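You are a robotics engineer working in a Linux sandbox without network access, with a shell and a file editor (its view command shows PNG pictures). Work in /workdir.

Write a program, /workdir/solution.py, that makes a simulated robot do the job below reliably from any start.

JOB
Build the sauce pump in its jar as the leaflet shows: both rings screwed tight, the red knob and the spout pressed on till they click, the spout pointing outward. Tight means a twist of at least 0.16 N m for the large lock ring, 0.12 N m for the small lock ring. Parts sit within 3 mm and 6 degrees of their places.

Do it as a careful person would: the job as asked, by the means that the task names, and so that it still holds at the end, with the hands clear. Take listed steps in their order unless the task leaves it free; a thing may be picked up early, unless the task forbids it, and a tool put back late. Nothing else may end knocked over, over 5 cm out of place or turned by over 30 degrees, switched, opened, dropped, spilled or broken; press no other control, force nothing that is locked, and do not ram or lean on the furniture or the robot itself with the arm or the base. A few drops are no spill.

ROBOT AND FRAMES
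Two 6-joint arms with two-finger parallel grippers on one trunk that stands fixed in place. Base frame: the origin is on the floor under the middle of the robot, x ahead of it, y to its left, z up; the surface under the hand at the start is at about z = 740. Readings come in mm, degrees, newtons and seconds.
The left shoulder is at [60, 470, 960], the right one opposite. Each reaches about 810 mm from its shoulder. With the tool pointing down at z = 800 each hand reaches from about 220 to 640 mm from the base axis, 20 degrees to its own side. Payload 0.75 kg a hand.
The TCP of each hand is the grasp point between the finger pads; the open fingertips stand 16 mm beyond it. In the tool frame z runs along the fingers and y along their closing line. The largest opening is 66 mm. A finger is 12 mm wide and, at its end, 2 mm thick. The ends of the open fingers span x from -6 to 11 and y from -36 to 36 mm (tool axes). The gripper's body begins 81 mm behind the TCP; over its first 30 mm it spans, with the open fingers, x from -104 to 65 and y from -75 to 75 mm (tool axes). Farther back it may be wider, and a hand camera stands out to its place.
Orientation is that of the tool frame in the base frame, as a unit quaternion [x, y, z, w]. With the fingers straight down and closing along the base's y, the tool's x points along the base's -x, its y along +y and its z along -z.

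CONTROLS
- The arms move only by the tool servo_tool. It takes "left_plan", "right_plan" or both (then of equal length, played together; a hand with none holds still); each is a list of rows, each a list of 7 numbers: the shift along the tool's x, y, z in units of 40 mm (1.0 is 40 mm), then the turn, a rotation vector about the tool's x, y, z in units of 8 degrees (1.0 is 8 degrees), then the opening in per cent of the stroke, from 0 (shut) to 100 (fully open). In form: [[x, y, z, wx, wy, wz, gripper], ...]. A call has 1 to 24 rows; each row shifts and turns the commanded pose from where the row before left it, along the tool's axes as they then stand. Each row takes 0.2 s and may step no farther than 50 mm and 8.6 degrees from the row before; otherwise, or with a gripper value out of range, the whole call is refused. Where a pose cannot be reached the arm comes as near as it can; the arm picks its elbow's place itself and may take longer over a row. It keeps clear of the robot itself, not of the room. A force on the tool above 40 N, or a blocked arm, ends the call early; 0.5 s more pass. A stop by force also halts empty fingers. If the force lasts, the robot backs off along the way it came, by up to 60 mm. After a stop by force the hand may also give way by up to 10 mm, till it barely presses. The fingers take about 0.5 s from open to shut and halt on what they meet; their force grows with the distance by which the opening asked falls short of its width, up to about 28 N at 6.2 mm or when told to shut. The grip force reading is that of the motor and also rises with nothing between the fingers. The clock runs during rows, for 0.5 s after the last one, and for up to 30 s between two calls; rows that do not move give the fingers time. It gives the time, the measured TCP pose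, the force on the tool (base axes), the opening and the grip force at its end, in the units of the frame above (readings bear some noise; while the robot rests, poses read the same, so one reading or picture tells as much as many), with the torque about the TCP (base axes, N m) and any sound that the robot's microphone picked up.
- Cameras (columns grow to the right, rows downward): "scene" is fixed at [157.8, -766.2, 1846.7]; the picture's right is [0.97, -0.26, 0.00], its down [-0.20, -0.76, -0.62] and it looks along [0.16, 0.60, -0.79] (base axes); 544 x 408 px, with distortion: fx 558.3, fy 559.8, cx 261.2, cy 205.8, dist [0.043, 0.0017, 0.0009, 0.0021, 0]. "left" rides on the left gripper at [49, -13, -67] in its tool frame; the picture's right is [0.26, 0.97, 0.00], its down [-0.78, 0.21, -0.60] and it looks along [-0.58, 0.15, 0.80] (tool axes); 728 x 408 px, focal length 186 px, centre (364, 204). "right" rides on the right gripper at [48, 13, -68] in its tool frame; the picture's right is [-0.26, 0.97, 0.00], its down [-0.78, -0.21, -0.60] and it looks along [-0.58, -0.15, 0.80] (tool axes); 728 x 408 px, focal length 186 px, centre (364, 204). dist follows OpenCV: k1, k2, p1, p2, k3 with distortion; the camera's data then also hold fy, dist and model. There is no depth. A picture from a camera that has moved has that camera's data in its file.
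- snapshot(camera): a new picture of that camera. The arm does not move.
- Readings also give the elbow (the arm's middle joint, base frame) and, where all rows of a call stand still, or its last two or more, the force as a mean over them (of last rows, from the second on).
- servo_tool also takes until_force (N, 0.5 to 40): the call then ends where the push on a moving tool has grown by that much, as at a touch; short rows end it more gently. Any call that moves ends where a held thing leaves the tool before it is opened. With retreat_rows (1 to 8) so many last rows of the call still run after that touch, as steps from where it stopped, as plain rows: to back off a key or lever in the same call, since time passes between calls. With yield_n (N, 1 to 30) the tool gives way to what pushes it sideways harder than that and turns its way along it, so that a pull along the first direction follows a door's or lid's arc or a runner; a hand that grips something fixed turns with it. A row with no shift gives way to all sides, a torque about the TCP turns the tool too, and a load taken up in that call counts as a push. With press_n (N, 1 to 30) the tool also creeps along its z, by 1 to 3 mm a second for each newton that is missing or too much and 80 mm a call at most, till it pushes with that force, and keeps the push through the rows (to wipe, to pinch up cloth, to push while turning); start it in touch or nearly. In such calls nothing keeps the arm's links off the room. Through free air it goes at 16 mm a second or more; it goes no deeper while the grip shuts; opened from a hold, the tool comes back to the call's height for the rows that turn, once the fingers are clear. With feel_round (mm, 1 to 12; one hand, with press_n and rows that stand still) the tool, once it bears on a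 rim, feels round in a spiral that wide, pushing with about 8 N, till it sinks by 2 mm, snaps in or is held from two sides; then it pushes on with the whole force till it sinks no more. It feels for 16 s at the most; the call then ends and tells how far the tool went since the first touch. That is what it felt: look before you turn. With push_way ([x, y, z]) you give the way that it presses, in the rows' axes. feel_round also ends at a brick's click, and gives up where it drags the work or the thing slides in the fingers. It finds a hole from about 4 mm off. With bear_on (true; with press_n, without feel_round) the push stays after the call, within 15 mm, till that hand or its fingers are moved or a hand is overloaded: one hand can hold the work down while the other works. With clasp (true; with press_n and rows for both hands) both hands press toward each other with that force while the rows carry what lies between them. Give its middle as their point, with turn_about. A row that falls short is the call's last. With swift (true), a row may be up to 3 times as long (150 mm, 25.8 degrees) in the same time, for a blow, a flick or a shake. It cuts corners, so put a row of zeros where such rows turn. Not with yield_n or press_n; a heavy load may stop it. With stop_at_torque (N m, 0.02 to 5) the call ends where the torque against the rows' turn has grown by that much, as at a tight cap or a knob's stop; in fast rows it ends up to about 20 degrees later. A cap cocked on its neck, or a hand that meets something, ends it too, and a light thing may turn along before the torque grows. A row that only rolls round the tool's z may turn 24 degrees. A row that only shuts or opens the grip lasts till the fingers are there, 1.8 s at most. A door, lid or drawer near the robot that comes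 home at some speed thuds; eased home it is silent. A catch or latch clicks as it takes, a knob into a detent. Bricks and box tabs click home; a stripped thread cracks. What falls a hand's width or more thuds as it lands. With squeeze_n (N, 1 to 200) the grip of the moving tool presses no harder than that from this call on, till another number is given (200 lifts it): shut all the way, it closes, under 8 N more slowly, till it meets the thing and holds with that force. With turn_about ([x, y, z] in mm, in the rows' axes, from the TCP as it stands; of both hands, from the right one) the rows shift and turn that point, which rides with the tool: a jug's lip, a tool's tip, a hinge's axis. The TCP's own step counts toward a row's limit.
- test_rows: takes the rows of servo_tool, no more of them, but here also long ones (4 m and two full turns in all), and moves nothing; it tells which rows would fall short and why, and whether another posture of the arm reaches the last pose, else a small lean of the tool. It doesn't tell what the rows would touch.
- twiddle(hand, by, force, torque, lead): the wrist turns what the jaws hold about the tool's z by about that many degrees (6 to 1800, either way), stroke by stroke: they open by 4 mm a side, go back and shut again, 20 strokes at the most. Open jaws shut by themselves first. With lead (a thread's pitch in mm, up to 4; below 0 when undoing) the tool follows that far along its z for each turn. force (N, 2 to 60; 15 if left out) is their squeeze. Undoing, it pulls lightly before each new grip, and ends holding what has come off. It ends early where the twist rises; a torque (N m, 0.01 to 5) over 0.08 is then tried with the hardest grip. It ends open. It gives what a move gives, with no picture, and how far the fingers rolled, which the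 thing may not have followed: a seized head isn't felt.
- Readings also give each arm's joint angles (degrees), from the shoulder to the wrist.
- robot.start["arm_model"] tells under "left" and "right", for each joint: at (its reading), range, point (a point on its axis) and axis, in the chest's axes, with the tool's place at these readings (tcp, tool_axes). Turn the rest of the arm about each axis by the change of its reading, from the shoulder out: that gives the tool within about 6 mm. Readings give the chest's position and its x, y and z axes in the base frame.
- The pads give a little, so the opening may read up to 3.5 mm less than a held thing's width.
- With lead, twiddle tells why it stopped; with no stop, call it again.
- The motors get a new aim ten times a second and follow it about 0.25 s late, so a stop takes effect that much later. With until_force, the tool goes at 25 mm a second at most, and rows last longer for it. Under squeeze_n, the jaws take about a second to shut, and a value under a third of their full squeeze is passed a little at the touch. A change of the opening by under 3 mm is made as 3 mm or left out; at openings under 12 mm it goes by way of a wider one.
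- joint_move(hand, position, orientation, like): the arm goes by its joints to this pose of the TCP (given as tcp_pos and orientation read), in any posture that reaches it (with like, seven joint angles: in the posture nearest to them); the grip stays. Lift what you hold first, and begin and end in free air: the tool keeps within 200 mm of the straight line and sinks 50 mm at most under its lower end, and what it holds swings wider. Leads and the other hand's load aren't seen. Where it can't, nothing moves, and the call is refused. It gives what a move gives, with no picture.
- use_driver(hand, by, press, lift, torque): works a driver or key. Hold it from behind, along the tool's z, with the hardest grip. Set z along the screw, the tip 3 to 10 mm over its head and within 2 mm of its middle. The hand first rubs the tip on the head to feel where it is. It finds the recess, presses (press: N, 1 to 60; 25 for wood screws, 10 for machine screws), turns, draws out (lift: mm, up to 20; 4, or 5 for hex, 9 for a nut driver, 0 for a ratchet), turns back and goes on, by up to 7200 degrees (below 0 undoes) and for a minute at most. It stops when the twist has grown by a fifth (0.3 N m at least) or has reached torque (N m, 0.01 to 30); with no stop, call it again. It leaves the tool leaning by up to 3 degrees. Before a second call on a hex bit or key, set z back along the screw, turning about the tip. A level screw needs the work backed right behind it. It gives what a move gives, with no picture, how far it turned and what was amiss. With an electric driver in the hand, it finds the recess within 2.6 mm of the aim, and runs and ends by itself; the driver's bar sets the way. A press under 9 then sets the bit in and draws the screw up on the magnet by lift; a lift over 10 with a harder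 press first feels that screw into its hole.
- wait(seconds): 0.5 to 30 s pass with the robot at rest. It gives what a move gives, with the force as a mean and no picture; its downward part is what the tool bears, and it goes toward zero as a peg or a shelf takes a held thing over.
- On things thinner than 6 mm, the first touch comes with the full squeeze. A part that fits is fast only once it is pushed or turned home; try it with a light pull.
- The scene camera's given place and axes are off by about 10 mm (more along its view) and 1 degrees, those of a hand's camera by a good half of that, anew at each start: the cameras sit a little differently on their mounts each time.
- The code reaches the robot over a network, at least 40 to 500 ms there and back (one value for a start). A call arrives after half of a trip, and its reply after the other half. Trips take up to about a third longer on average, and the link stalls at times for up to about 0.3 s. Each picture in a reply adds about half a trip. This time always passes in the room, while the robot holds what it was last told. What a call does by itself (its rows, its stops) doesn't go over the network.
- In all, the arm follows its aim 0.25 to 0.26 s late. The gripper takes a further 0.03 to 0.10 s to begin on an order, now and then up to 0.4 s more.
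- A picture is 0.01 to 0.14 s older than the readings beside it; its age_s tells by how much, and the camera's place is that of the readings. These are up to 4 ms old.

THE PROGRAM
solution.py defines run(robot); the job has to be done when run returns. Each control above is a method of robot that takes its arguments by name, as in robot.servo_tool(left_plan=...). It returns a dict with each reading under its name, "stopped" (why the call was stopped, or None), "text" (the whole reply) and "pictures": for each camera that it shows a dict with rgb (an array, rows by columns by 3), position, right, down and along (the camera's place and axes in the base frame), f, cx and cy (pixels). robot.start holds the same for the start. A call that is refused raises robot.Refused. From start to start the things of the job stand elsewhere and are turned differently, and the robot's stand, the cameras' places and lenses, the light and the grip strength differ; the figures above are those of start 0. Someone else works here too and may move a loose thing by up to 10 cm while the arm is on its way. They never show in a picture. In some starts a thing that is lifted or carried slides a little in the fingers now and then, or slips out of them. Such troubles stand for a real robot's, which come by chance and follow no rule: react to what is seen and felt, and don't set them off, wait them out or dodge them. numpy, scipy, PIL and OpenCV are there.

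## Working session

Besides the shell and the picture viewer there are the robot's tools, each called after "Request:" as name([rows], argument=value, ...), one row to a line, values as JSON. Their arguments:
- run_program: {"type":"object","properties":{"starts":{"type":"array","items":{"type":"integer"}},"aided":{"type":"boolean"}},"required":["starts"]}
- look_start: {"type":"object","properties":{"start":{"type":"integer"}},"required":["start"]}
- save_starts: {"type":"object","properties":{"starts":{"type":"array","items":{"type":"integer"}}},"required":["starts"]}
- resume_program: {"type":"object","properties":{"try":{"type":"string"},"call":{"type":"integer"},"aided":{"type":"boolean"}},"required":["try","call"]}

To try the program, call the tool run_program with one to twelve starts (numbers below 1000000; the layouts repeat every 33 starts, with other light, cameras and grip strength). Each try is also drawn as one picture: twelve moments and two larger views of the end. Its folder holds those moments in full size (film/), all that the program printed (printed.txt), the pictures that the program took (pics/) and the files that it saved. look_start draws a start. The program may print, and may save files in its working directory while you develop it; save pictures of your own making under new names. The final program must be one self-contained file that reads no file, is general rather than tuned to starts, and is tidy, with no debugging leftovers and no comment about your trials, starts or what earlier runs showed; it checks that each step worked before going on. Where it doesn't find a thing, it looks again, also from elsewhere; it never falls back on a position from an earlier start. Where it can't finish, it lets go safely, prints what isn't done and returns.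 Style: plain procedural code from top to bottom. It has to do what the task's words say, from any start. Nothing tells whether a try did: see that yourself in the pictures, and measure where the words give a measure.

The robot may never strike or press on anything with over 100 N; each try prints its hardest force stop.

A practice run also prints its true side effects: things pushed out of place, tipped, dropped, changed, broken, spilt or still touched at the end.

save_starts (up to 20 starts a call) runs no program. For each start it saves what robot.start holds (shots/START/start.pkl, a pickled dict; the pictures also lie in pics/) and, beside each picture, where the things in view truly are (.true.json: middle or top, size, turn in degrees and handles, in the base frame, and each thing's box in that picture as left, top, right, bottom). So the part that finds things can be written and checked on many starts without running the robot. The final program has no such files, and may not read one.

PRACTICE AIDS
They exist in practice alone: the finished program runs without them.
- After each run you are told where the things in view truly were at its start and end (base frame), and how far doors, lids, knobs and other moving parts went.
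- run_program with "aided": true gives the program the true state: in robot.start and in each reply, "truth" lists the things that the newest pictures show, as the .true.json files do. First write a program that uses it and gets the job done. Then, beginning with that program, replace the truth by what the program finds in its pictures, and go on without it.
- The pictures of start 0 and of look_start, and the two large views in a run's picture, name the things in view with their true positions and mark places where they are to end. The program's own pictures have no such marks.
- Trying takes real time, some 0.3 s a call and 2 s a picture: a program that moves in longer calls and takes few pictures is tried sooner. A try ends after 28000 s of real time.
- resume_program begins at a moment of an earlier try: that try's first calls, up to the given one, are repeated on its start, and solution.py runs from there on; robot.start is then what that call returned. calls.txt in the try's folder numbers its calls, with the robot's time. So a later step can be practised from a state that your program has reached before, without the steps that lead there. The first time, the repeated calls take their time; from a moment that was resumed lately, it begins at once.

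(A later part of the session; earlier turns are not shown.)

```bash
cd /workdir; sed -n 1,290p src/i_build.py
```

```text
# ---------------------------------------------------------------- building

BODY_IN_JAR, ROD_TOP = 16.0, 197.5
# The steps of the leaflet. For each part, on the pump body: its tube, the heights at which it has to find
# its way in, the height at which it is let go and the height at which it ends.
STEPS = {
    "body": (0, [96], 0, 0),
    "large ball": (LARGE_TUBE, [TUBE_TOP], 136, 15.5),
    "small ball": (SMALL_TUBE, [TUBE_TOP], 136, 85),
    "spring": (LARGE_TUBE, [TUBE_TOP], 112, 37.5),
    "rod": (LARGE_TUBE, [TUBE_TOP], 84, 82.5),
    "lid": (0, [ROD_TOP, TUBE_TOP - 5, 97], 90, 90),
    "bush": (LARGE_TUBE, [ROD_TOP, TUBE_TOP], 124.7, 124.7),
    "large ring": (LARGE_TUBE, [ROD_TOP, 136], 119, 112),
    "small ring": (SMALL_TUBE, [TUBE_TOP], 119, 112),
    "first collar": (LARGE_TUBE, [ROD_TOP], 148.5, 147.5),
    "second collar": (LARGE_TUBE, [ROD_TOP], 158.8, 157.8),
    "spout": (SMALL_TUBE, [TUBE_TOP], 118, 116),
    "knob": (LARGE_TUBE, [ROD_TOP], 190, 186),
}
TIGHT = {"large ring": 0.16, "small ring": 0.12}
# Holds on the pump: the height on the part, its width there and the headings of the hand. The spout is turned
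# by its collar, and pressed with the fingertips bearing on top of that.
SPOUT_COLLAR = (27, 22, (0, 180))
PRESSED = {"spout": (39.5, 12, (0, 180)), "knob": (10, 40, range(0, 360, 30))}
ROOMY = ("body", "large ball", "small ball")


def pump_frame():
    return places["body"] if "body" in built else places["jar"] @ upright(0, 0, BODY_IN_JAR)


def station_of(name, height, yaw=0.0):
    """The pose of a part on its way in; at the end the lid follows the jar."""
    pose = pump_frame() @ upright(STEPS[name][0], 0, height, yaw)
    if name == "lid" and height < 110:
        pose = upright(*places["jar"][:2, 3], pose[2, 3], yaw_of(pose) + wrap(2 * (yaw_of(places["jar"]) - yaw_of(pose))) / 2)
    return pose


def height_of(name):
    return places[name][2, 3] - pump_frame()[2, 3]


def yaw_on_pump(pose):
    return wrap(yaw_of(pose) - yaw_of(pump_frame()))


def pump_shape(*more):
    """The tubes and what sits fast on them as one shape in the pump's frame, and the names of these parts."""
    names = [name for name in built if name in ("body", "bush", *TIGHT, *more)] or ["jar"]
    joined = {"solids": [], "sides": [], "lines": []}
    for name in names:
        pose = inverse(pump_frame()) @ places[name]
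        joined["lines"] += [apply(pose, line) for line in SHAPES[name]["lines"]]
        for key in ("solids", "sides"):
            joined[key] += [solid(*(apply(pose, ring) for ring in piece["rings"])) for piece in SHAPES[name][key]]
    return make_shape(**joined), names


def refit_pump(views, shift):
    """Corrects the place of the jar and of all that is in it; returns the share of its edges that were found, and their number."""
    found = []
    for (shape, names), spread, search in ((pump_shape("lid"), shift, 14), (pump_shape(), 1, 0)):
        before = pump_frame()
        frame = upright(*before[:2, 3], state["table"] + BODY_IN_JAR, yaw_of(before)) if search else before
        correction, share, count = fit_edges(shape, [frame] * len(views), views, [spread, spread, 2 if search else 1, 0, 0, spread / 80], names, search)
        for name in ["jar", *built]:
            places[name] = frame @ correction @ inverse(before) @ places[name]
            for view in views:
                view["things"][name] = places[name], SHAPES[name]["solids"]
        found.append((share, count))
        log('   pump', ps(pump_frame()), 'moved', correction[:3, 3], 'share %.2f n %d' % (share, count))  #dev
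    return found[0]


def viewpoint(hand, pose):
    """A pose near the given one from which the camera sees the pump past the load."""
    arm, found = arms[hand], [(0, pose)]
    side, points, (shape, names) = unit(pose[:3, 1] * [1, 1, 0]), obstacles(), pump_shape()
    for ahead, aside in ((20, 0), (35, 0), (15, 45), (15, -45), (0, 90), (0, -90)):
        tool = shifted(pose, ahead * np.cross(side, UP) + aside * side + 6 * UP)
        if reach_margin(hand, tool) > 1 and room(hand, tool, arm["width"], points) > 5:
            things = {name: (tool @ arm["grip"] if name == arm["load"] else place, SHAPES[name]["solids"]) for name, place in places.items()}
            view = {**state["view"], "tool": tool, "pose": tool @ arm["mount"], "width": arm["width"], "things": things}
            found.append((len(visible_edges(shape, pump_frame(), view, names)) / (1 + abs(aside) / 70 + ahead / 200), tool))
    return max(found, key=lambda item: item[0])[1]


def feel_in(hand):
    """Lets the hand feel round for the opening under its load."""
    way = true_pose(hand)[:3, :3].T @ -UP
    take_readings(state["robot"].servo_tool(**{hand + "_plan": [[0.0] * 7] * 4}, press_n=7, feel_round=4, push_way=way.tolist()))
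    forget_command(hand)


def take_aim(hand, name, yaw):
    """Brings the held part over its place, while the camera checks how it is held and where the pump stands."""
    gate, views = STEPS[name][1][0], []
    go(hand, viewpoint(hand, tool_for(hand, station_of(name, gate + HOVER, yaw))))
    for shift in (3, 1):
        holds(hand)
        views.append(look(hand))
        refit_load(hand, views[-1])
        if shift > 1 or name != "lid":
            share, count = refit_pump(views, shift)
            if count > 30 and share < (0.13 if built else 0.26):
                state["lost"]["jar"] = places["jar"]
                raise RuntimeError("the jar is not where it was")
        move(hand, tool_for(hand, station_of(name, gate + 11 + 2 * shift, yaw)), stride=15)


def insert(hand, name, yaw):
    """Lowers the held part, past each edge on its way, to where it is let go; False if it sticks."""
    _, gates, release, _ = STEPS[name]
    TAG[0] = 'put ' + name  #dev
    take_aim(hand, name, yaw)
    tip = arms[hand]["grip"][:3, 3]
    for gate in gates:
        settle(hand, tool_for(hand, station_of(name, gate + 5, yaw)), tip, 1.5 if name in ROOMY else 0.6, (4,) if gate == gates[0] else (14, 5))
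        say_gate(name, hand, gate)  #dev
        holds(hand)
        if release > gate:
            return True
        move(hand, aim_at(hand, tool_for(hand, station_of(name, max(gate - 10, release), yaw)), tip), stride=7, force=0 * UP)
        log('   past gate %.1f' % height_of(name), arms[hand]["force"])  #dev
        if gate - release > 7 and height_of(name) > gate - 3.5:
            feel_in(hand)
            log('   felt %.1f' % height_of(name), arms[hand]["force"]); say_truth(name)  #dev
            if height_of(name) > gate - 3:
                return False
    if name == "lid":
        return work_in(hand)
    for force in (1, 4):
        move(hand, aim_at(hand, tool_for(hand, station_of(name, release, yaw)), tip), stride=9, force=-force * UP)
        log('   down %.1f' % height_of(name), arms[hand]["force"]); say_truth(name)  #dev
        if height_of(name) < release + 3:
            return True
    return height_of(name) < release + 6


def work_in(hand):
    """Stirs the lid round on the jar's rim, with a light push, till its lip is in all round."""
    seat, angles = STEPS["lid"][3], np.arange(1, 21) * np.pi / 5
    sizes = np.minimum(np.minimum(angles, angles[-1] - angles) / 1.9, 1)
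    for slack in (2, 4.5):
        middle = station_of("lid", height_of("lid"))
        move(hand, *(tool_for(hand, middle @ upright(5 * size * np.cos(angle), 5 * size * np.sin(angle), 0, 0.07 * size * np.sin(1.5 * angle)))
                     for size, angle in zip(sizes, angles)), stride=10, force=np.array([0.01, 0, -4]))
        move(hand, aim_at(hand, tool_for(hand, station_of("lid", seat)), arms[hand]["grip"][:3, 3]), stride=7, force=-3 * UP)
        log('   worked %.1f' % height_of("lid"), arms[hand]["force"]); say_truth("lid")  #dev
        if height_of("lid") < seat + slack:
            return True
    return False


def press_home(hand):
    """Pushes the held part down, harder and harder, till it clicks."""
    start, name = true_pose(hand), arms[hand]["load"]
    for force in (6, 12, 16, 20, 23, 26, 29):
        if name in state["clicked"] or move(hand, shifted(start, (true_pose(hand) - start)[2, 3] * UP), force=-force * UP):
            break
        log('   pushed', force, state["reply"].get("heard"), height_of(name), arms[hand]["force"])  #dev
    move(hand, shifted(start, (true_pose(hand) - start)[2, 3] * UP), force=0 * UP)


# ---------------------------------------------------------------- checking each step

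def seat_of(name, yaw=0.0):
    """Where a part should be by now: the rings rest higher till they are screwed down."""
    return station_of(name, STEPS[name][3] + 6 * (name in TIGHT and name not in built), yaw)


def sits(name, slack):
    """Whether the part, as it was last seen, is in its place and no higher than by the slack."""
    off = places[name][:3, 3] - seat_of(name)[:3, 3]
    return np.hypot(*off[:2]) < 6 and -6.5 < off[2] < slack and tilt_of(places[name]) < max(8, 1.7 * slack)


def two_views(hand):
    """Pictures from where the hand has drawn back to, and from a little farther on."""
    views, pose = [look(hand)], true_pose(hand)
    move(hand, raised(hand, shifted(pose, 45 * unit(np.cross(pose[:3, 1], UP))), pose[2, 3] + 10))
    return views + [look(hand)]


def other_seats(name, pose):
    """How else a part may sit there: the spout turned in its tube, a loose ring cocked on it."""
    if name == "spout":
        return turns_of(pose, range(10, 360, 10))
    if name in TIGHT and name not in built:
        return [turned @ nudge(make_pose(SHAPES[name]["middle"]), [0, 0, 5, 0.19, 0, 0]) for turned in turns_of(pose, range(0, 360, 60))]
    return []


def seen_on_pump(name, views):
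    """Corrects the place of a part on the pump; False if it does not show there."""
    on_pump = inverse(pump_frame()) @ places[name]
    refit_pump(views, 2)
    before = places[name] = pump_frame() @ on_pump
    spread = [0.7, 0.7, 4, 0.015, 0.015, 0 if name in ROUND else 0.01 if name == "lid" else 0.06]
    found = [(refit(name, views, [2, 2, 3, 0.02, 0.02, 0.03] if name == "body" else spread), places[name])]
    for pose in other_seats(name, before) if found[0][0] < 0.3 else []:
        places[name] = pose
        found.append((0.85 * refit(name, views, spread), places[name]))
    share, pose = max(found, key=lambda item: item[0])
    places[name] = pose if share >= 0.24 else before
    log('   SEAT', name, '%.1f' % (pose[2, 3] - seat_of(name)[2, 3]), 'tilt %.1f' % tilt_of(pose), 'share %.2f' % share, 'yaw %.1f' % np.degrees(yaw_on_pump(pose))); say_truth(name, 'jar', 'body')  #dev
    return share >= 0.24


def seen_inside(name):
    """Looks straight down a tube, where a ball or the spring shows much darker than the rim."""
    top, points = station_of(name, TUBE_TOP)[:3, 3], obstacles()
    hand = nearest_hand(top)
    eye = arms[hand]["mount"][:3, 3]
    pose = min((make_pose(top + 112 * UP - rotation @ eye, rotation) for rotation in map(pointing, ANY)),
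               key=lambda pose: pose_cost(hand, pose, 0, arms[hand]["width"], points))
    TAG[0] = 'peek ' + name  #dev
    make_way(hand)
    go(hand, pose)
    settle(hand, pose, eye, 2)
    view = look(hand)
    refit_pump([view], 2)
    rim = apply(station_of(name, TUBE_TOP), circle(16.4 if STEPS[name][0] == LARGE_TUBE else 10.2, 0))
    rim, inside = (sample(tones(view), project(view, points)[None])[0, :, 0]
                   for points in (rim, apply(seat_of(name), SHAPES[name]["corners"] * [0.85, 0.85, 0.8])))
    log('   INSIDE', name, np.percentile(inside, [25, 50]) - np.median(rim)); say_truth(name)  #dev
    return np.percentile(inside, 25) < np.median(rim) - (0.8 if name == "spring" else 1.1)


# ---------------------------------------------------------------- the steps

def make_reachable(name, onward):
    """Moves a part, or what stands in its way, so that it can be taken better; False if nothing can be moved."""
    log('RELAY', name)  #dev
    return (any(park(name, between=between, onward=onward) for between in (name in ROUND, name not in ROUND))
            or park(name, between=True) or any(map(park, loose_neighbours(name, 38))) or park(name))


def take(name):
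    """Picks a part up so that it can go to its place, by way of free spots if need be; returns the hand and its yaw there."""
    _, gates, release, _ = STEPS[name]
    angles = ANY if name in ROUND else {"body": (0, 180), "lid": (0,), "spout": range(-135, 136, 15)}[name]
    state["leeway"] = 0
    for _ in range(8):
        onward = task_for(name, turns_of(station_of(name, release), angles), gates[0] - release)
        way = plan(onward, places[name], np.abs(angles) / 60 * (name == "spout"))
        if way["cost"] < np.inf:
            if pick(name, way):
                return way["hand"], yaw_on_pump(way["goal"])
        elif not make_reachable(name, onward):
            if state["leeway"]:
                break
            state["leeway"] = 4
    raise RuntimeError("the %s cannot be picked up" % name)


def place(name):
    """Takes a part and leaves it in its place on the pump."""
    slack = 2.8 if name == "lid" else 9 if name in TIGHT else 6.5
    if not built:
        place_jar()
    if not sits(name, slack):
        hand, yaw = take(name)
        if not insert(hand, name, yaw):
            lift_clear(hand)
            if not insert(hand, name, yaw):
                raise RuntimeError("the %s does not go in" % name)
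        if name == "knob":
            press_home(hand)
        let_go(hand)
        places[name] = seat_of(name, yaw)
        if not (seen_inside(name) if name in ENCLOSED else seen_on_pump(name, two_views(hand))):
            lose(name)
            raise RuntimeError("the %s does not show in its place" % name)
    if not sits(name, slack):
        raise RuntimeError("the %s does not sit right" % name)
    if name == "body":
        places[name] = upright(*places[name][:3, 3], yaw_of(places[name]))
    else:
        places[name] = seat_of(name, yaw_on_pump(places[name]))
    built.append(name)


def free_arc(hand, name, point, opening):
    """The hand upright over the point at the start of its widest free turn, and that turn in degrees."""
    points, start = obstacles(name, "body"), make_pose(point, pointing(0))
    start = start @ upright(0, 0, 0, np.radians(-160) - readings_for(hand, start)[5])
    best, run = (start, 0), 0
```

```bash
cd /workdir; sed -n 291,540p src/i_build.py
```

```text
    for angle in range(0, 321, 10):
        pose = start @ upright(0, 0, 0, np.radians(angle))
        run = run + 10 if reach_margin(hand, shifted(pose, 30 * UP)) > 0 and room(hand, pose, opening, points) > -3 else 0
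        best = max(best, (pose @ upright(0, 0, 0, np.radians(10 - run)), run - 10), key=lambda found: found[1])
    return best


def stroke(hand, name, arc):
    """Turns a ring by up to the arc and rolls back open; returns how far it turned and whether it took the full twist."""
    before = arms[hand]["joints"][5]
    if abs(set_opening(hand, 0, squeeze_n=20) - GRIPS[name][1]) > 5:
        raise RuntimeError("the %s is not between the fingers" % name)
    rest = state["reply"][hand + "_moment"][2]  #dev
    stopped = roll(hand, arc, 16, stop_at_torque=1.4 * TIGHT[name])
    log('   stroke %.0f' % np.degrees(arms[hand]["joints"][5] - before), stopped, 'moment', rest, state["reply"][hand + "_moment"], arms[hand]["force"], arms[hand]["width"]); say_truth(name, 'jar')  #dev
    tight = False
    if stopped:
        set_opening(hand, 0, squeeze_n=200)
    for _ in range(16 if stopped else 0):
        roll(hand, 1.5, 1)
        log('   more %.1f' % np.degrees(arms[hand]["joints"][5] - before), state["reply"][hand + "_moment"])  #dev
        tight = state["reply"][hand + "_moment"][2] > TIGHT[name] + 0.14
        if tight:
            break
    turned = np.degrees(arms[hand]["joints"][5] - before)
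    set_opening(hand, GRIPS[name][1] + 10)
    roll(hand, -turned, 23)
    return turned, tight


def screw(name):
    """Turns a ring down stroke by stroke until it takes well over the twist that counts as tight."""
    opening, height, rise = {"large ring": (57, 142, 85), "small ring": (43, 133, 45)}[name]
    hand = nearest_hand(places[name][:3, 3])
    start, arc = free_arc(hand, name, station_of(name, height)[:3, 3], opening)
    TAG[0] = 'screw ' + name; log('SCREW', name, hand, arc)  #dev
    if arc < 40:
        raise RuntimeError("there is no room to turn the %s" % name)
    make_way(hand)
    arms[hand]["opening"] = opening
    go(hand, raised(hand, start, start[2, 3] + rise))
    move(hand, shifted(start, 35 * UP), stride=15)
    refit_pump([look(hand)], 2)
    start[:3, 3] = station_of(name, height)[:3, 3]
    total, stops = 0, 0
    for count in range(1700 // arc + 2):
        settle(hand, start, 0 * UP, 1.3, () if count else (20, 6))
        turned, tight = stroke(hand, name, arc)
        total, stops = total + turned, stops + 1 if tight else 0
        # A stop that comes before the thread can have ended is tried once more.
        if stops >= (2 if total < 900 else 1):
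            break
    back_off(hand, rise)
    places[name] = seat_of(name)
    log('   total %.0f' % total)  #dev
    down = seen_on_pump(name, two_views(hand)) and sits(name, 4.7)
    places[name] = seat_of(name)
    if not stops or not (down or total > 900):
        raise RuntimeError("the %s does not get tight" % name)


def take_on_pump(name, hold, poses):
    """Grips a part on the pump from above, so that it can be brought into each of the poses; returns the hand."""
    height, width, headings = hold
    points, ways = obstacles(name), []
    for hand in HANDS:
        for heading, lean in [(heading, lean) for heading in headings for lean in (0, 12, -12, 24, -24)]:
            grasp = grasp_at([0, 0, height], pointing(heading, lean))
            cost = max(pose_cost(hand, pose @ grasp, hover_rise(name, poses[0], grasp) - 8, width + 14, points) for pose in poses)
            unbroken = all(abs(np.diff([readings_for(hand, pose @ grasp)[5] for pose in poses])) < 1)
            ways.append((cost + abs(lean) / 8 if unbroken else np.inf, hand, grasp))
    cost, hand, grasp = min(ways, key=lambda way: way[0])
    TAG[0] = 'press ' + name; log('PRESS', name, hand, cost, ps(poses[0] @ grasp))  #dev
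    if cost == np.inf:
        state["leeway"] += 2
        raise RuntimeError("the %s cannot be taken from above" % name)
    make_way(hand)
    rise, arms[hand]["opening"] = hover_rise(name, poses[0], grasp) - 6, min(width + 27, STROKE)
    go(hand, shifted(places[name] @ grasp, rise * UP))
    views = [look(hand)]
    refit_pump(views, 2)
    refit(name, views, [1, 1, 1.5, 0.03, 0.03, 0.01 * (name == "spout")])
    settle(hand, places[name] @ grasp, within=0.8, heights=(0.65 * rise, 0.33 * rise, 5))
    grip(hand, name, grasp, width)
    refit_load(hand, look(hand))
    return hand


def leave_on_pump(hand, name):
    let_go(hand)
    places[name] = seat_of(name, yaw_on_pump(places[name]))
    seen_on_pump(name, two_views(hand))


def outward_turn():
    """The poses through which the spout turns in its tube till it points outward."""
    yaw = yaw_on_pump(places["spout"])
    return [station_of("spout", height_of("spout"), part) for part in np.linspace(yaw, 0, int(abs(yaw) / 0.25) + 2)]


def turn_outward():
    """Turns the loose spout till it is seen to point outward; once it has clicked it turns no more."""
    for limit in (1.6, 2.2, 3, 4):
        if abs(yaw_on_pump(places["spout"])) < np.radians(limit):
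            return
        hand = take_on_pump("spout", SPOUT_COLLAR, outward_turn())
        move(hand, *(tool_for(hand, pose) for pose in outward_turn()[1:]), stride=8, force=-2 * UP)
        leave_on_pump(hand, "spout")
    raise RuntimeError("the spout does not point outward")


def press_on(name):
    """Takes the loose spout or knob from above and presses it on."""
    if name not in state["clicked"]:
        if name == "spout":
            turn_outward()
        hand = take_on_pump(name, PRESSED[name], [station_of(name, height_of(name), yaw_on_pump(places[name]))])
        press_home(hand)
        leave_on_pump(hand, name)
    if name not in state["clicked"]:
        raise RuntimeError("the %s has not clicked" % name)
    if name == "spout" and abs(yaw_on_pump(places[name])) > np.radians(7):
        raise RuntimeError("the spout is fixed askew")


# ---------------------------------------------------------------- after a mishap

def put_aside(hand):
    """Sets the load down on a free spot: the right way up if that can be done, else as it hangs."""
    name, points = arms[hand]["load"], obstacles()
    for lying in (bench_rests(name), [lowered(name, places[name][:3, :3])]):
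        for poses in islice(free_spots(name, lying), 40):
            costs = [putting_cost(hand, name, tool_for(hand, pose), 4, arms[hand]["span"], points) for pose in poses]
            if min(costs) < np.inf:
                return set_down(hand, poses[np.argmin(costs)])
    raise RuntimeError("there is no place to set the %s down" % name)


def free_hands():
    """Sets down what the hands still hold, and draws them back."""
    for hand in HANDS:
        arm, name = arms[hand], arms[hand]["load"]
        if name and name not in built:
            set_opening(hand, 0)
            if in_fingers(hand):
                lift_clear(hand)
                refit_load(hand, look(hand))
                put_aside(hand)
            else:
                lose(name)
        arm["load"] = None
        if not arm["opening"]:
            set_opening(hand, arm["width"] + 11, rows=2)
        if room(hand, true_pose(hand), arm["width"], obstacles()) < 20 or true_pose(hand)[2, 3] < state["table"] + 150:
            back_off(hand, 70)


def find_jar_again():
    """Finds the jar after it has been moved; what is in it has gone along."""
    height = 260 if built else 165
    if refit_pump(views_round(middle_of("jar"), height), 3)[0] < (0.27 if built else 0.42):
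        before = places["jar"]
        search("jar", middle_of("jar"), height)
        if np.cos(yaw_of(places["jar"]) - yaw_of(before)) < 0:
            places["jar"] = places["jar"] @ upright(0, 0, 0, np.pi)
        for name in built:
            places[name] = places["jar"] @ inverse(before) @ places[name]


def find_again(name, last):
    """Finds a thing that has gone astray; a part that was last over its place may have dropped into it."""
    if name in places:
        return find_jar_again()
    if "jar" in places and name == list(STEPS)[len(built)] and np.linalg.norm((seat_of(name) - last)[:2, 3]) < 50:
        places[name] = seat_of(name, yaw_on_pump(last))
        if (seen_inside(name) if name in ENCLOSED else seen_on_pump(name, views_round(middle_of(name), 165))) and sits(name, 12):
            return
        del places[name]
    search(name, middle_of(name, last))


def persist(step, *arguments):
    """Does a step; after a mishap it frees the hands, finds what has gone astray and starts the step over."""
    for attempt in range(6):
        try:
            if attempt:
                free_hands()
            for name, last in list(state["lost"].items()):
                find_again(name, last)
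                del state["lost"][name]
            return step(*arguments)
        except (RuntimeError, state["robot"].Refused) as trouble:
            print(trouble)
            log('TROUBLE', trouble)  #dev
    raise RuntimeError("too many mishaps")


# ---------------------------------------------------------------- the job

def look_round(robot):
    """Calibrates the hand cameras and finds the parts, the mat and what else stands on it."""
    start_arms(robot)
    views = [view_of(hand, robot.start["pictures"][hand]) for hand in HANDS] + survey(FIRST_SURVEY)
    if calibrate(views) < 600:
        views += survey(FIRST_SURVEY[::-1])
        calibrate(views)
    views += survey(SECOND_SURVEY)
    guesses = find_parts(views)
    state["table"] = np.median([pose[2, 3] for name, pose in places.items() if name != "spout"])
    if "spout" in places:
        bed_down("spout")
    find_clutter(views)
    state["lost"] = {name: pose for name, pose in guesses.items() if name != "drying block"}
    if state["lost"]:
        persist(find_clutter, views)
    state["open mat"] = cKDTree(state["free cells"])
    for name in places: log('FOUND', name, ps(places[name])); say_truth(name)  #dev
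    checkpoint('survey')  #dev


def run(robot):
    to_do = list(STEPS)
    try:
        look_round(robot)
        for name in STEPS:
            persist(place, name)
            if name in TIGHT:
                persist(screw, name)
            if name in PRESSED:
                persist(press_on, name)
            to_do.remove(name)
            checkpoint(name)  #dev
    except Exception as trouble:
        log(_tb.format_exc())  #dev
        print("Stopped (%s). Not fitted: %s." % (trouble, ", ".join(to_do)))
        for _ in range(2):
            with suppress(Exception):
                free_hands()
    for hand in HANDS:
        with suppress(Exception):
            go(hand, home_pose(hand))
    if not to_do:
        print("The pump is built.")
```

```bash
cd /workdir; grep -n "the body does not show" -B32 -A22 runs/049_start128/log.txt | cut -c1-190 | head -90
```

```text
140- 288.0 #169    pump [325.56  26.14 754.46] yaw 93.5 tilt 0.0 moved [-0.08 -0.33 -2.53] share 0.43 n 81
141- 288.0 #169    pump [325.63  26.03 754.05] yaw 93.5 tilt 0.0 moved [-0.12 -0.05 -0.4 ] share 0.46 n 81
142- 293.4 #173       settled 1 [ 0.99 -0.21  0.75]
143- 293.4 #173    GATE body 96 err [-17.27   7.5  -10.74] tilt 19 lean 47
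144- 294.9 #174    past gate 93.4 [ 1.1 -0.1  4.1]
145- 294.9 #175    >> servo_tool None ['the left tool went since the first touch: [2.4, -3.1, -1.6]']
146- 311.7 #175    felt 91.6 [-2.1 -0.8  3.4]
147- 311.7 #175       truth body [333.0, 43.0, 903.0] yaw -69.0 tilt 22
148- 315.0 #176    down 23.6 [  2.1 -16.   14. ]
149- 315.0 #176       truth body [330.0, 27.0, 867.0] yaw -61.0 tilt 53
150- 316.6 #177    down 16.5 [  2.1 -15.9  12. ]
151- 316.6 #177       truth body [329.0, 24.0, 865.0] yaw -61.0 tilt 55
152- 321.9 #181    in hand body [ 0.06 -0.01  0.17] [ 0.01 17.35 -0.  ] share -0.18 n 159
153- 321.9 #181    pump [324.14  24.07 757.3 ] yaw 93.0 tilt 0.0 moved [-1.87  1.6   0.31] share 0.31 n 51
154- 321.9 #181    pump [324.07  23.94 757.37] yaw 93.0 tilt 0.0 moved [-0.13  0.08  0.08] share 0.32 n 51
155- 324.7 #183    in hand body [  0.    -0.01 -25.22] [-0.06  1.46 -0.01] share -0.27 n 26
156- 324.7 #183    pump [324.04  23.83 757.4 ] yaw 93.0 tilt 0.0 moved [-0.1   0.04  0.42] share 0.29 n 57
157- 324.7 #183    pump [323.99  23.76 757.46] yaw 93.0 tilt 0.0 moved [-0.07  0.05  0.06] share 0.29 n 57
158- 329.7 #187       settled 1 [-0.49  0.13 -0.71]
159- 329.7 #187    GATE body 96 err [-6.47  7.47 62.71] tilt 36 lean 65
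160- 331.2 #188    past gate 87.4 [ 0.1  0.1 -1.9]
161- 334.1 #189    down 4.0 [ 0.3 -1.8  2.5]
162- 334.1 #189       truth body [332.0, 33.0, 888.0] yaw -69.0 tilt 36
163- 335.1 #190    down 3.2 [ 2.  -4.   5.7]
164- 335.1 #190       truth body [332.0, 32.0, 887.0] yaw -68.0 tilt 38
165- 339.8 #195    pump [323.52  24.02 757.52] yaw 92.5 tilt 0.0 moved [0.28 0.46 0.54] share 0.33 n 64
166- 339.8 #195    pump [323.51  24.07 757.58] yaw 92.5 tilt 0.0 moved [0.05 0.   0.06] share 0.33 n 63
167- 339.8 #195    refit body [322.79  24.15 757.92] yaw -87.9 tilt 0.6 moved [-0.11 -0.72  0.34] share 0.06 n 200
168- 339.8 #195    SEAT body 0.3 tilt 0.6 share 0.06 yaw 179.6
169- 339.8 #195       truth body [331.0, 15.0, 863.0] yaw -61.0 tilt 47
170- 339.8 #195       truth jar [322.0, 27.0, 796.0] yaw -88.0 tilt 0
171- 339.8 #195       truth body [331.0, 15.0, 863.0] yaw -61.0 tilt 47
172: 339.8 #195 TROUBLE the body does not show in its place
173- 353.2 #203    pump [323.96  28.42 758.05] yaw 92.4 tilt 0.0 moved [ 4.32 -0.63  1.07] share 0.37 n 482
174- 353.2 #203    pump [323.93  28.49 758.17] yaw 92.4 tilt 0.0 moved [0.08 0.03 0.11] share 0.38 n 483
175- 353.2 #203    refit body [323.26  27.88 760.41] yaw -87.5 tilt 0.7 moved [ 0.58 -0.69  2.24] share 0.07 n 573
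176- 353.2 #203    SEAT body 2.2 tilt 0.7 share 0.07 yaw -179.9
177- 353.2 #203       truth body [331.0, 15.0, 863.0] yaw -61.0 tilt 47
178- 353.2 #203       truth jar [322.0, 27.0, 796.0] yaw -88.0 tilt 0
179- 353.2 #203       truth body [331.0, 15.0, 863.0] yaw -61.0 tilt 47
180- 353.2 #203 SEARCH body [323.51  24.07 823.58]
181- 363.2 #211    found 0.05116549128828831 [ 456.08 -115.59  778.48] yaw -107.3 tilt 91.5
182- 363.2 #211       truth body [336.0, 30.0, 825.0] yaw -83.0 tilt 14
183- 422.8 #248    found 0.09617702425297199 [678.78 -83.77 782.09] yaw 16.3 tilt 94.6
184- 422.8 #248       truth body [323.0, 27.0, 822.0] yaw -88.0 tilt 0
185- 422.8 #248 TROUBLE the body is not to be seen
186- 453.1 #257    pump [324.02  28.76 757.98] yaw 92.5 tilt 0.0 moved [ 0.27 -0.1   1.  ] share 0.42 n 484
187- 453.1 #257    pump [324.02  28.79 758.03] yaw 92.5 tilt 0.0 moved [0.02 0.   0.05] share 0.42 n 484
188- 453.1 #257    refit body [325.35  27.7  757.18] yaw -87.2 tilt 0.6 moved [ 1.14  1.28 -0.84] share 0.45 n 575
189- 453.1 #257    SEAT body -0.8 tilt 0.6 share 0.45 yaw -179.7
190- 453.1 #257       truth body [323.0, 27.0, 822.0] yaw -88.0 tilt 0
191- 453.1 #257       truth jar [322.0, 27.0, 796.0] yaw -88.0 tilt 0
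192- 453.1 #257       truth body [323.0, 27.0, 822.0] yaw -88.0 tilt 0
193- 453.1 #257 CHECKPOINT body
194- 453.1 #257 PICK large ball right cost 7.3 [ 377.28 -320.61  761.7 ] yaw 135.0 tilt 168.0 [0. 0. 0.]
```

```bash
cd /workdir; sed -n 100,143p runs/049_start128/log.txt | cut -c1-200; echo; grep -n "PICK body" -A24 runs/049_start129/log.txt | cut -c1-200 | head -80
```

```text
 222.0 #124 SLIDE right [-246.46  144.13   -0.  ] [531.46 -94.14 846.9 ] yaw -86.9 tilt 168.0
 227.9 #126    refit jar [ 576.32 -119.59  741.83] yaw 92.8 tilt 0.0 moved [0.55 0.11 0.1 ] share 0.54 n 102
 227.9 #126    sighted jar share 0.54 colour 0.34
 227.9 #126       truth jar [574.0, -120.0, 796.0] yaw -88.0 tilt 0
 229.3 #128    refit jar [ 576.07 -119.62  741.9 ] yaw 92.7 tilt 0.0 moved [-0.02  0.25  0.07] share 0.56 n 101
 229.3 #128    sighted jar share 0.56 colour 0.33
 229.3 #128       truth jar [574.0, -120.0, 796.0] yaw -88.0 tilt 0
 236.2 #134       settled 3 [-0.12  0.11 -0.88]
 238.4 #136    slid 0.00 [ 1.02 -0.49 -0.09] force [-4.32  2.52  9.  ] read [ 9.9  2.8 -4.9] 2.7
 239.8 #137    slid 0.08 [-3.83  2.63  0.1 ] force [-4.16  2.45  9.  ] read [17.   6.   0.1] 2.7
 241.5 #138    slid 0.15 [-1.86  0.14  0.16] force [-4.74  2.84  9.  ] read [14.   4.7 -1.4] 3.1
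 242.9 #139    slid 0.23 [-1.19 -0.36  0.34] force [-5.02  2.87  9.  ] read [14.1  5.  -1.5] 3.1
 244.4 #140    slid 0.31 [ 4.09 -3.36  0.52] force [-5.2   2.81  9.  ] read [12.   6.2 -2.4] 3.1
 245.9 #141    slid 0.38 [-4.81  4.1   0.12] force [-4.58  2.31  9.  ] read [11.3  3.  -2. ] 3.1
 247.5 #142    slid 0.46 [ 2.34 -2.43  0.68] force [-5.3   2.92  9.  ] read [11.9  4.6 -1.7] 3.1
 249.0 #143    slid 0.54 [-4.92  1.81  0.29] force [-4.95  2.56  9.  ] read [ 9.2  2.9 -3.3] 3.1
 250.6 #144    slid 0.62 [ 6.86 -5.49  0.58] force [-5.69  2.83  9.  ] read [10.9  5.2 -2. ] 3.1
 251.9 #145    slid 0.69 [-3.43  1.62  0.35] force [-4.66  2.01  9.  ] read [ 9.6  5.1 -2.9] 3.1
 253.6 #146    slid 0.77 [ 6.13 -3.4   0.3 ] force [-5.18  2.25  9.  ] read [ 4.3 -1.7 -5.4] 2.7
 254.9 #147    slid 0.85 [ 5.51 -2.22 -0.64] force [-4.26  1.74  9.  ] read [ 3.4 -2.5 -5.1] 2.7
 256.4 #148    slid 0.92 [ 4.31 -1.06 -1.01] force [-3.43  1.41  9.  ] read [ 1.2 -4.7 -8.7] 2.7
 257.8 #149    slid 1.00 [ 3.23  0.18 -0.92] force [-2.78  1.25  9.  ] read [  0.1  -5.4 -10. ] 2.7
 258.9 #150    slid 1.00 [ 3.54 -0.23 -1.24] force [-2.3   1.27  9.  ] read [ -1.6  -6.2 -11.6] 2.7
 263.1 #154    refit jar [323.91  25.38 740.65] yaw 92.9 tilt 0.0 moved [ 0.47  1.04 -1.26] share 0.50 n 99
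 263.1 #154    sighted jar share 0.50 colour 0.29
 263.1 #154       truth jar [323.0, 27.0, 796.0] yaw -87.0 tilt 0
 263.1 #154 PICK body left cost 9.1 [533.79  96.36 868.86] yaw 135.0 tilt 147.0 [0. 0. 0.]
 273.0 #157    refit body [558.06  72.2  740.41] yaw -45.8 tilt 0.0 moved [-0.07  0.08 -0.13] share 0.42 n 142
 273.0 #157    sighted body share 0.42 colour 0.62
 273.0 #157       truth body [557.0, 70.0, 806.0] yaw -45.0 tilt 0
 274.3 #159    refit body [558.15  71.34 739.76] yaw -46.9 tilt 0.0 moved [ 0.68 -0.53 -0.65] share 0.40 n 141
 274.3 #159    sighted body share 0.40 colour 0.59
 274.3 #159       truth body [557.0, 70.0, 806.0] yaw -45.0 tilt 0
 278.0 #162       settled 0 [ 0.73  0.23 -0.75]
 279.8 #163    width 35.7 32.8
 281.2 #165    in hand body [1.11 0.12 0.31] [-0.09  0.8   0.3 ] share 0.33 n 168
 285.9 #167    in hand body [-0.01  0.06  0.74] [ 0.05  0.43 -0.06] share 0.37 n 169
 285.9 #167    pump [325.15  26.2  754.97] yaw 93.6 tilt 0.0 moved [ 0.76 -1.28 -2.01] share 0.40 n 41
 285.9 #167    pump [325.23  26.2  754.58] yaw 93.6 tilt 0.0 moved [-0.   -0.08 -0.39] share 0.45 n 41
 288.0 #169    in hand body [-0.1   0.08 -0.63] [ 0.01 12.03  0.05] share -0.50 n 168
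 288.0 #169    pump [325.56  26.14 754.46] yaw 93.5 tilt 0.0 moved [-0.08 -0.33 -2.53] share 0.43 n 81
 288.0 #169    pump [325.63  26.03 754.05] yaw 93.5 tilt 0.0 moved [-0.12 -0.05 -0.4 ] share 0.46 n 81
 293.4 #173       settled 1 [ 0.99 -0.21  0.75]
 293.4 #173    GATE body 96 err [-17.27   7.5  -10.74] tilt 19 lean 47

49: 136.6 #67 PICK body right cost 4.7 [383.28 -41.78 869.75] yaw -129.1 tilt 168.0 [0. 0. 0.]
50- 155.6 #70    refit body [387.07 -71.23 739.46] yaw -84.5 tilt 0.0 moved [-0.08  0.51 -1.12] share 0.44 n 167
51- 155.6 #70    sighted body share 0.44 colour 0.37
52- 155.6 #70       truth body [384.0, -69.0, 806.0] yaw -84.0 tilt 0
53- 157.1 #72    refit body [387.32 -71.19 739.39] yaw -84.2 tilt 0.0 moved [-0.01  0.25 -0.07] share 0.45 n 174
54- 157.1 #72    sighted body share 0.45 colour 0.46
55- 157.1 #72       truth body [384.0, -69.0, 806.0] yaw -84.0 tilt 0
56- 161.1 #75       settled 0 [ 0.34 -0.32 -0.56]
57- 162.7 #76    width 34.6 32.6
58- 164.3 #78    in hand body [0.1  0.21 0.29] [-0.05 -0.3   0.01] share 0.41 n 208
59- 164.3 #78 PARK body [ 375.   -210.    741.05] yaw -105.0 tilt 0.0
60- 168.2 #80    in hand body [-0.09  0.06  0.48] [ 0.1  -0.09 -0.06] share 0.44 n 208
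61- 172.9 #83    set [ 375.21 -209.47  739.97] yaw -104.9 tilt 0.2 [-1.1 -0.1  1.4]
62- 175.9 #86    refit body [ 374.69 -209.91  739.72] yaw -105.1 tilt 0.0 moved [ 0.08 -0.87 -1.32] share 0.49 n 167
63- 175.9 #86    sighted body share 0.49 colour 0.21
64- 175.9 #86       truth body [371.0, -207.0, 806.0] yaw -105.0 tilt 0
65- 175.9 #86 STATION [306.   -24.   741.68] [] right
66- 175.9 #86 SLIDE right [-217.36   20.49   -0.  ] [453.29 -38.21 846.86] yaw -81.9 tilt 168.0
67- 182.3 #88    refit jar [524.48 -43.78 741.35] yaw 8.1 tilt 0.0 moved [ 1.2   0.54 -0.33] share 0.37 n 135
68- 182.3 #88    sighted jar share 0.37 colour 0.60
69- 182.3 #88       truth jar [521.0, -40.0, 796.0] yaw 8.0 tilt 0
70- 183.9 #90    refit jar [524.11 -43.69 741.45] yaw 8.0 tilt 0.0 moved [-0.35  0.14  0.1 ] share 0.40 n 128
71- 183.9 #90    sighted jar share 0.40 colour 0.53
72- 183.9 #90       truth jar [521.0, -40.0, 796.0] yaw 8.0 tilt 0
73- 187.8 #93       settled 0 [ 0.28 -0.47  0.27]
--
89: 211.5 #110 PICK body right cost 5.2 [ 384.51 -180.95  868.72] yaw 179.9 tilt 180.0 [0. 0. 0.]
90- 219.2 #112    refit body [ 374.81 -210.12  739.6 ] yaw -105.1 tilt 0.0 moved [ 0.17  0.18 -0.12] share 0.54 n 160
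91- 219.2 #112    sighted body share 0.54 colour 0.49
92- 219.2 #112       truth body [371.0, -207.0, 806.0] yaw -105.0 tilt 0
93- 220.7 #114    refit body [ 374.81 -209.88  739.72] yaw -104.7 tilt 0.0 moved [-0.23 -0.07  0.11] share 0.51 n 165
94- 220.7 #114    sighted body share 0.51 colour 0.52
95- 220.7 #114       truth body [371.0, -207.0, 806.0] yaw -105.0 tilt 0
96- 224.7 #117       settled 0 [0.53 0.49 0.76]
97- 226.3 #118    width 34.6 32.7
98- 227.8 #120    in hand body [ 0.3   0.19 -0.03] [ 0.09 -0.31  0.06] share 0.43 n 192
99- 227.8 #121    >> servo_tool stopped in row 9 (right hand): the held thing left the tool; the commanded pose is now the measured one ['heard: thud', 'stopped in row 9 (right hand): the held thing l
100- 231.8 #121 TROUBLE the right hand was stopped: stopped in row 9 (right hand): the held thing left the tool; the commanded pose is now the measured one
101- 234.0 #123 SEARCH body [ 367.81 -188.3   958.87]
102- 245.6 #132    found 0.33403304304342524 [ 368.03 -206.39  761.58] yaw -128.7 tilt 83.1
103- 245.6 #132       truth body [414.0, -244.0, 770.0] yaw -128.0 tilt 82
104- 245.6 #132 RELAY body
105: 245.6 #132 PICK body right cost 15.4 [ 431.28 -218.66  776.06] yaw 141.3 tilt 148.9 [0. 0. 0.]
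106- 268.6 #134    refit body [ 367.15 -207.47  761.19] yaw -128.4 tilt 83.6 moved [ 1.39  0.38 -0.06] share 0.50 n 91
107- 268.6 #134    sighted body share 0.50 colour 0.69
108- 268.6 #134       truth body [414.0, -244.0, 770.0] yaw -128.0 tilt 82
109- 270.1 #136    refit body [ 367.27 -207.44  761.01] yaw -128.3 tilt 83.5 moved [-0.1   0.18  0.06] share 0.57 n 94
110- 270.1 #136    sighted body share 0.57 colour 0.69
111- 270.1 #136       truth body [414.0, -244.0, 770.0] yaw -128.0 tilt 82
112- 274.2 #139       settled 0 [0.17 0.35 0.25]
113- 275.9 #140    width 35.6 33.1
114- 277.4 #142    in hand body [-0.13  0.12 -0.07] [-0.45 -1.15  0.01] share 0.49 n 83
115- 277.4 #142 PARK body [ 390.   -195.    741.05] yaw 15.0 tilt 0.0
116- 277.4 #143    >> servo_tool stopped in row 6 (right hand): the held thing left the tool; the commanded pose is now the measured one ['stopped in row 6 (right hand): the held thing left the tool; 
117- 280.6 #143 TROUBLE the right hand was stopped: stopped in row 6 (right hand): the held thing left the tool; the commanded pose is now the measured one
118- 286.0 #147 SEARCH body [ 417.2  -248.19  877.64]
119- 298.2 #155    found 0.2623016583493553 [ 378.76 -213.28  779.65] yaw -117.9 tilt 86.6
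120- 298.2 #155       truth body [437.0, -241.0, 774.0] yaw -120.0 tilt 78
121- 298.2 #155 RELAY body
122: 298.2 #155 PICK body right cost 15.9 [ 443.8  -214.01  791.01] yaw 152.7 tilt 145.4 [0. 0. 0.]
123- 318.4 #157    refit body [ 378.58 -208.33  780.25] yaw -119.6 tilt 85.0 moved [-4.3  -0.68 -2.45] share 0.31 n 93
124- 318.4 #157    sighted body share 0.31 colour 0.91
125- 318.4 #157       truth body [437.0, -241.0, 774.0] yaw -120.0 tilt 78
126- 319.9 #159    refit body [ 378.64 -207.21  780.33] yaw -120.2 tilt 85.0 moved [-1.01 -0.1  -0.49] share 0.39 n 94
127- 319.9 #159    sighted body share 0.39 colour 0.90
128- 319.9 #159       truth body [437.0, -241.0, 774.0] yaw -120.0 tilt 78
129- 324.1 #162       settled 0 [0.32 0.51 0.13]
130- 325.8 #163    width 31.0 33.3
131- 325.8 #163 TROUBLE the body is not in the fingers
132- 330.1 #166 SEARCH body [ 435.81 -239.57  786.07]
133- 342.5 #174    found 0.2674294311269564 [ 379.17 -210.17  780.5 ] yaw -119.2 tilt 86.5
134- 342.5 #174       truth body [438.0, -240.0, 774.0] yaw -120.0 tilt 78
135- 342.5 #174 RELAY body
136: 342.5 #174 PICK body right cost 15.8 [ 444.27 -212.12  791.38] yaw 150.7 tilt 145.5 [0. 0. 0.]
137- 362.9 #176    refit body [ 379.17 -207.29  781.06] yaw -119.7 tilt 85.0 moved [-2.51 -0.65 -1.37] share 0.39 n 93
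138- 362.9 #176    sighted body share 0.39 colour 0.92
139- 362.9 #176       truth body [438.0, -240.0, 774.0] yaw -120.0 tilt 78
140- 364.4 #178    refit body [ 379.22 -206.68  781.07] yaw -120.0 tilt 85.2 moved [-0.56 -0.03 -0.26] share 0.41 n 94
141- 364.4 #178    sighted body share 0.41 colour 0.87
142- 364.4 #178       truth body [438.0, -240.0, 774.0] yaw -120.0 tilt 78
```

```bash
cd /workdir; cat src/d_move.py
```

```text
# ---------------------------------------------------------------- moving

# Friction holds each joint back by about this much, whichever way it turns.
PLAY = np.radians([0.1, 0.68, 0.34, 0.14, 0.15, 0.14])
# The joints sag by this much more for each 100 mm that the wrist is farther out.
SAG = np.radians([0, -0.3, 0.26, 0, -0.15, 0])
STIFFNESS = np.array([72e3, 255e3, 280e3, 48e3, 75e3, 20e3])


def start_arms(robot):
    state["robot"] = robot
    for hand in HANDS:
        pose = read_pose(robot.start, hand)
        mount = inverse(pose) @ camera_pose(robot.start["pictures"][hand])
        shoulder = np.add(robot.start["arm_model"][hand]["point"][1], robot.start["chest position"])
        arms[hand].update({"shoulder": shoulder, "base": np.zeros(3), "offsets": np.zeros(6), "mount": mount,
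                           "given mount": mount, "command": pose, "opening": STROKE, "way": np.zeros(6),
                           "lag": np.radians([0, -0.8, -0.3, 0, 0, 0]), "unsure": True, "load": None, "grip": None})
    take_readings(robot.start)
    state["view"] = view_of("left", robot.start["pictures"]["left"])


def take_readings(reply):
    for hand in HANDS:
        arm = arms[hand]
        arm["joints"] = joints_for(hand, read_pose(reply, hand))
        arm["width"] = reply[hand + "_grip_width"]
        arm["force"] = np.array(reply[hand + "_wrist_force"])
        if arm["load"]:
            places[arm["load"]] = true_pose(hand) @ arm["grip"]
            if any(sound in str(reply.get("heard")) for sound in ("snap", "click")):
                state["clicked"].add(arm["load"])
    state["reply"] = reply
    return reply


def forget_command(hand):
    """After a stop, or a call that steers by itself, the command lies only about at the measured pose."""
    arms[hand].update(command=forward(hand, arms[hand]["joints"] + arms[hand]["lag"] / 2), unsure=True)


def renew_command(hand):
    """Rows are steps from the commanded pose; where that is not known exactly, a move by the joints sets it."""
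    arm = arms[hand]
    if arm["unsure"]:
        pose = forward(hand, arm["joints"] + arm["lag"])
        with suppress(state["robot"].Refused):
            reply = state["robot"].joint_move(hand=hand, position=pose[:3, 3].tolist(), like=state["reply"][hand + "_joint angles"],
                                              orientation=Rotation.from_matrix(pose[:3, :3]).as_quat().tolist())
            arm.update(command=pose, unsure=bool(take_readings(reply)["stopped"]))


def rows_through(hand, poses):
    rows, last = [], arms[hand]["command"]
    for pose in poses:
        step = inverse(last) @ pose
        spin = Rotation.from_matrix(step[:3, :3]).as_rotvec()
        widest = 23 if abs(step[:3, 3]).max() < 1e-6 and abs(spin[:2]).max() < 1e-6 else 8.3
        count = int(max(np.linalg.norm(step[:3, 3]) / 48, np.degrees(np.linalg.norm(spin)) / widest)) + 1
        for k in range(count):
            shift = Rotation.from_rotvec(-spin * k / count).apply(step[:3, 3] / count)
            rows.append([*(shift / 40).round(8).tolist(), *(np.degrees(spin) / 8 / count).round(8).tolist(),
                         float(100 * arms[hand]["opening"] / STROKE)])
        last = pose
    return rows


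def send(commands, **options):
    """Plays commanded poses, {hand: [pose, ...]}; returns why the robot stopped, or None."""
    rows = {hand: rows_through(hand, poses) for hand, poses in commands.items()}
    length = max(map(len, rows.values()))
    for own in rows.values():
        own += [[0.0] * 6 + own[-1][6:]] * (length - len(own))
    for first in range(0, length, 24):
        plans = {hand + "_plan": own[first:first + 24] for hand, own in rows.items()}
        reply = take_readings(state["robot"].servo_tool(**plans, **options))
        if reply["stopped"] or "out of reach" in reply["text"]:
            for hand in commands:
                forget_command(hand)
            return reply["stopped"] or "out of reach"
    for hand, poses in commands.items():
        arms[hand]["command"] = poses[-1]
    return None


def joints_along(hand, start, goal, stride):
    """Joint readings on the straight way from one true pose to another; the wrist rolls within its range."""
    first, last = readings_for(hand, start), readings_for(hand, goal)
    swing = np.degrees(np.arccos(np.clip(start[:3, 2] @ goal[:3, 2], -1, 1)))
    twist = np.degrees(abs(wrap(last[0] - first[0]) - last[5] + first[5]))
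    count = int(max(np.linalg.norm(goal[:3, 3] - start[:3, 3]) / stride, np.hypot(swing, twist) / 7.5)) + 1
    path = []
    for share in np.arange(1, count + 1) / count:
        blend = start + share * (goal - start)
        joints = readings_for(hand, make_pose(blend[:3, 3], np.outer(unit(blend[:3, 2]), UP)))
        joints[5] = first[5] + share * (last[5] - first[5])
        path.append(joints)
    return path


def commands_along(hand, goals, stride, force):
    """Commanded poses that lead each joint by its sag, its friction and its share of the force to be exerted."""
    arm, commands = arms[hand], []
    before, start = arm["joints"], true_pose(hand)
    for goal in goals:
        for joints in joints_along(hand, start, goal, stride):
            moving = abs(joints - before) > np.radians([0.03, 0.04, 0.05, 0.1, 0.1, 0.2])
            arm["way"] = np.where(moving, np.sign(joints - before), arm["way"])
            before = np.where(moving, joints, before)
            work = np.array([apply(forward(hand, joints + step), PAD) @ force for step in [np.zeros(6), *(1e-4 * np.eye(6))]])
            strain = (work[1:] - work[0]) / 1e-4 / STIFFNESS
            arm["way"] = np.where((abs(strain) > PLAY / 2) & ~(moving & any(force[:2])), np.sign(strain), arm["way"])
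            out = UPPER_ARM * np.sin(joints[1] + ELBOW_OFFSET) + FOREARM * np.sin(joints[1] + joints[2])
            led = joints + arm["lag"] + SAG * (out - 450) / 100 + arm["way"] * PLAY + strain
            led[2] = max(led[2], ELBOW_OFFSET + 0.12)
            commands.append(forward(hand, led))
        start = goal
    return commands


def move_both(goals, stride=40.0, force=None, **options):
    """Moves the hands through true poses, {hand: [pose, ...]}, in touch with a force or in free air, where it learns their sag."""
    commands = {hand: commands_along(hand, poses, stride, 0 * UP if force is None else force) for hand, poses in goals.items()}
    stopped = send({hand: poses + poses[-1:] for hand, poses in commands.items()}, **options)
    if force is None and not stopped:
        for hand, poses in goals.items():
            miss = np.clip(readings_for(hand, poses[-1]) - arms[hand]["joints"], -0.02, 0.02)
            arms[hand]["lag"] = np.clip(arms[hand]["lag"] + 0.7 * miss, -0.035, 0.035)
    return stopped


def move(hand, *goals, **options):
    return move_both({hand: goals}, **options)


def aim_at(hand, goal, tip):
    """The goal or, where the tool already stands almost so, its present pose moved to bring the tip there."""
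    pose = true_pose(hand)
    if Rotation.from_matrix(pose[:3, :3].T @ goal[:3, :3]).magnitude() > np.radians(0.8):
        return goal
    return shifted(pose, apply(goal, tip) - apply(pose, tip))


def settle(hand, goal, tip=PAD, within=0.7, heights=()):
    """Comes down by way of the heights over the goal, till a point of the tool rests where the goal has it."""
    for height in (*heights, 0):
        move(hand, aim_at(hand, shifted(goal, height * UP), tip), stride=12)
    for _ in range(4):
        miss = apply(goal, tip) - apply(true_pose(hand), tip)
        if np.hypot(*miss[:2]) < within and abs(miss[2]) < 1.6 or move(hand, aim_at(hand, goal, tip), stride=12):
            break
    log('      settled', _, apply(true_pose(hand), tip) - apply(goal, tip))  #dev


def set_opening(hand, opening, rows=1, **options):
    arms[hand]["opening"] = float(np.clip(opening, 0, STROKE))
    send({hand: [arms[hand]["command"]] * rows}, **options)
    return arms[hand]["width"]


def roll(hand, angle, step, **options):
    """Rolls the hand about its own axis, by so many degrees a row."""
    angles = np.linspace(0, np.radians(angle), int(np.ceil(abs(angle) / step)) + 1)[1:]
    return send({hand: [arms[hand]["command"] @ upright(0, 0, 0, part) for part in angles]}, **options)


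def view_of(hand, picture):
    rotation = camera_pose(picture)[:3, :3] @ arms[hand]["given mount"][:3, :3].T
    joints = joints_for(hand, make_pose(state["reply"][hand + "_tcp_pos"], rotation))
    return place_view({"hand": hand, "rgb": np.asarray(picture["rgb"]), "f": picture["f"], "joints": joints,
                       "centre": np.array([picture["cx"], picture["cy"]]) - 0.5, "width": arms[hand]["width"],
                       "things": {name: (pose, SHAPES[name]["solids"]) for name, pose in places.items()}})


def look(hand):
    return view_of(hand, state["robot"].snapshot(camera=hand)["pictures"][hand])


# Hand poses of a look round: x, y to the hand's own side, height, heading toward the middle, lean, roll.
FIRST_SURVEY = [(300, 110, 230, 0, 0, 0), (380, 110, 210, 10, 35, 0), (450, 150, 200, 70, 10, 0), (450, 230, 200, -10, 20, 0),
                (440, 330, 230, 50, 30, 0), (490, 440, 200, 10, 25, 0), (330, 430, 210, -20, 10, 0),
                (290, 290, 220, 20, 30, 0), (380, 220, 240, -60, 10, 0)]
SECOND_SURVEY = [(330, 120, 195, 40, 10, 100), (510, 90, 200, 40, 35, 120), (550, 250, 200, 25, 25, 120),
                 (540, 400, 200, 10, 15, 120), (380, 400, 195, 0, 0, 100), (300, 260, 195, 20, 0, 60)]


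def survey(stations):
    """Both hands pass the stations on their own sides, half a round apart, and take pictures."""
    views = []
    for hand in HANDS:
        renew_command(hand)
    for k in range(len(stations)):
        goals = {}
        for hand, side, ahead in (("left", 1, len(stations) // 2), ("right", -1, 0)):
            x, y, height, heading, lean, spin = stations[(k + ahead) % len(stations)]
            goals[hand] = [make_pose([x, side * y, state["table"] + height], pointing(-side * heading, lean, side * spin))]
        move_both(goals)
        views += [look(hand) for hand in HANDS]
    return views
```

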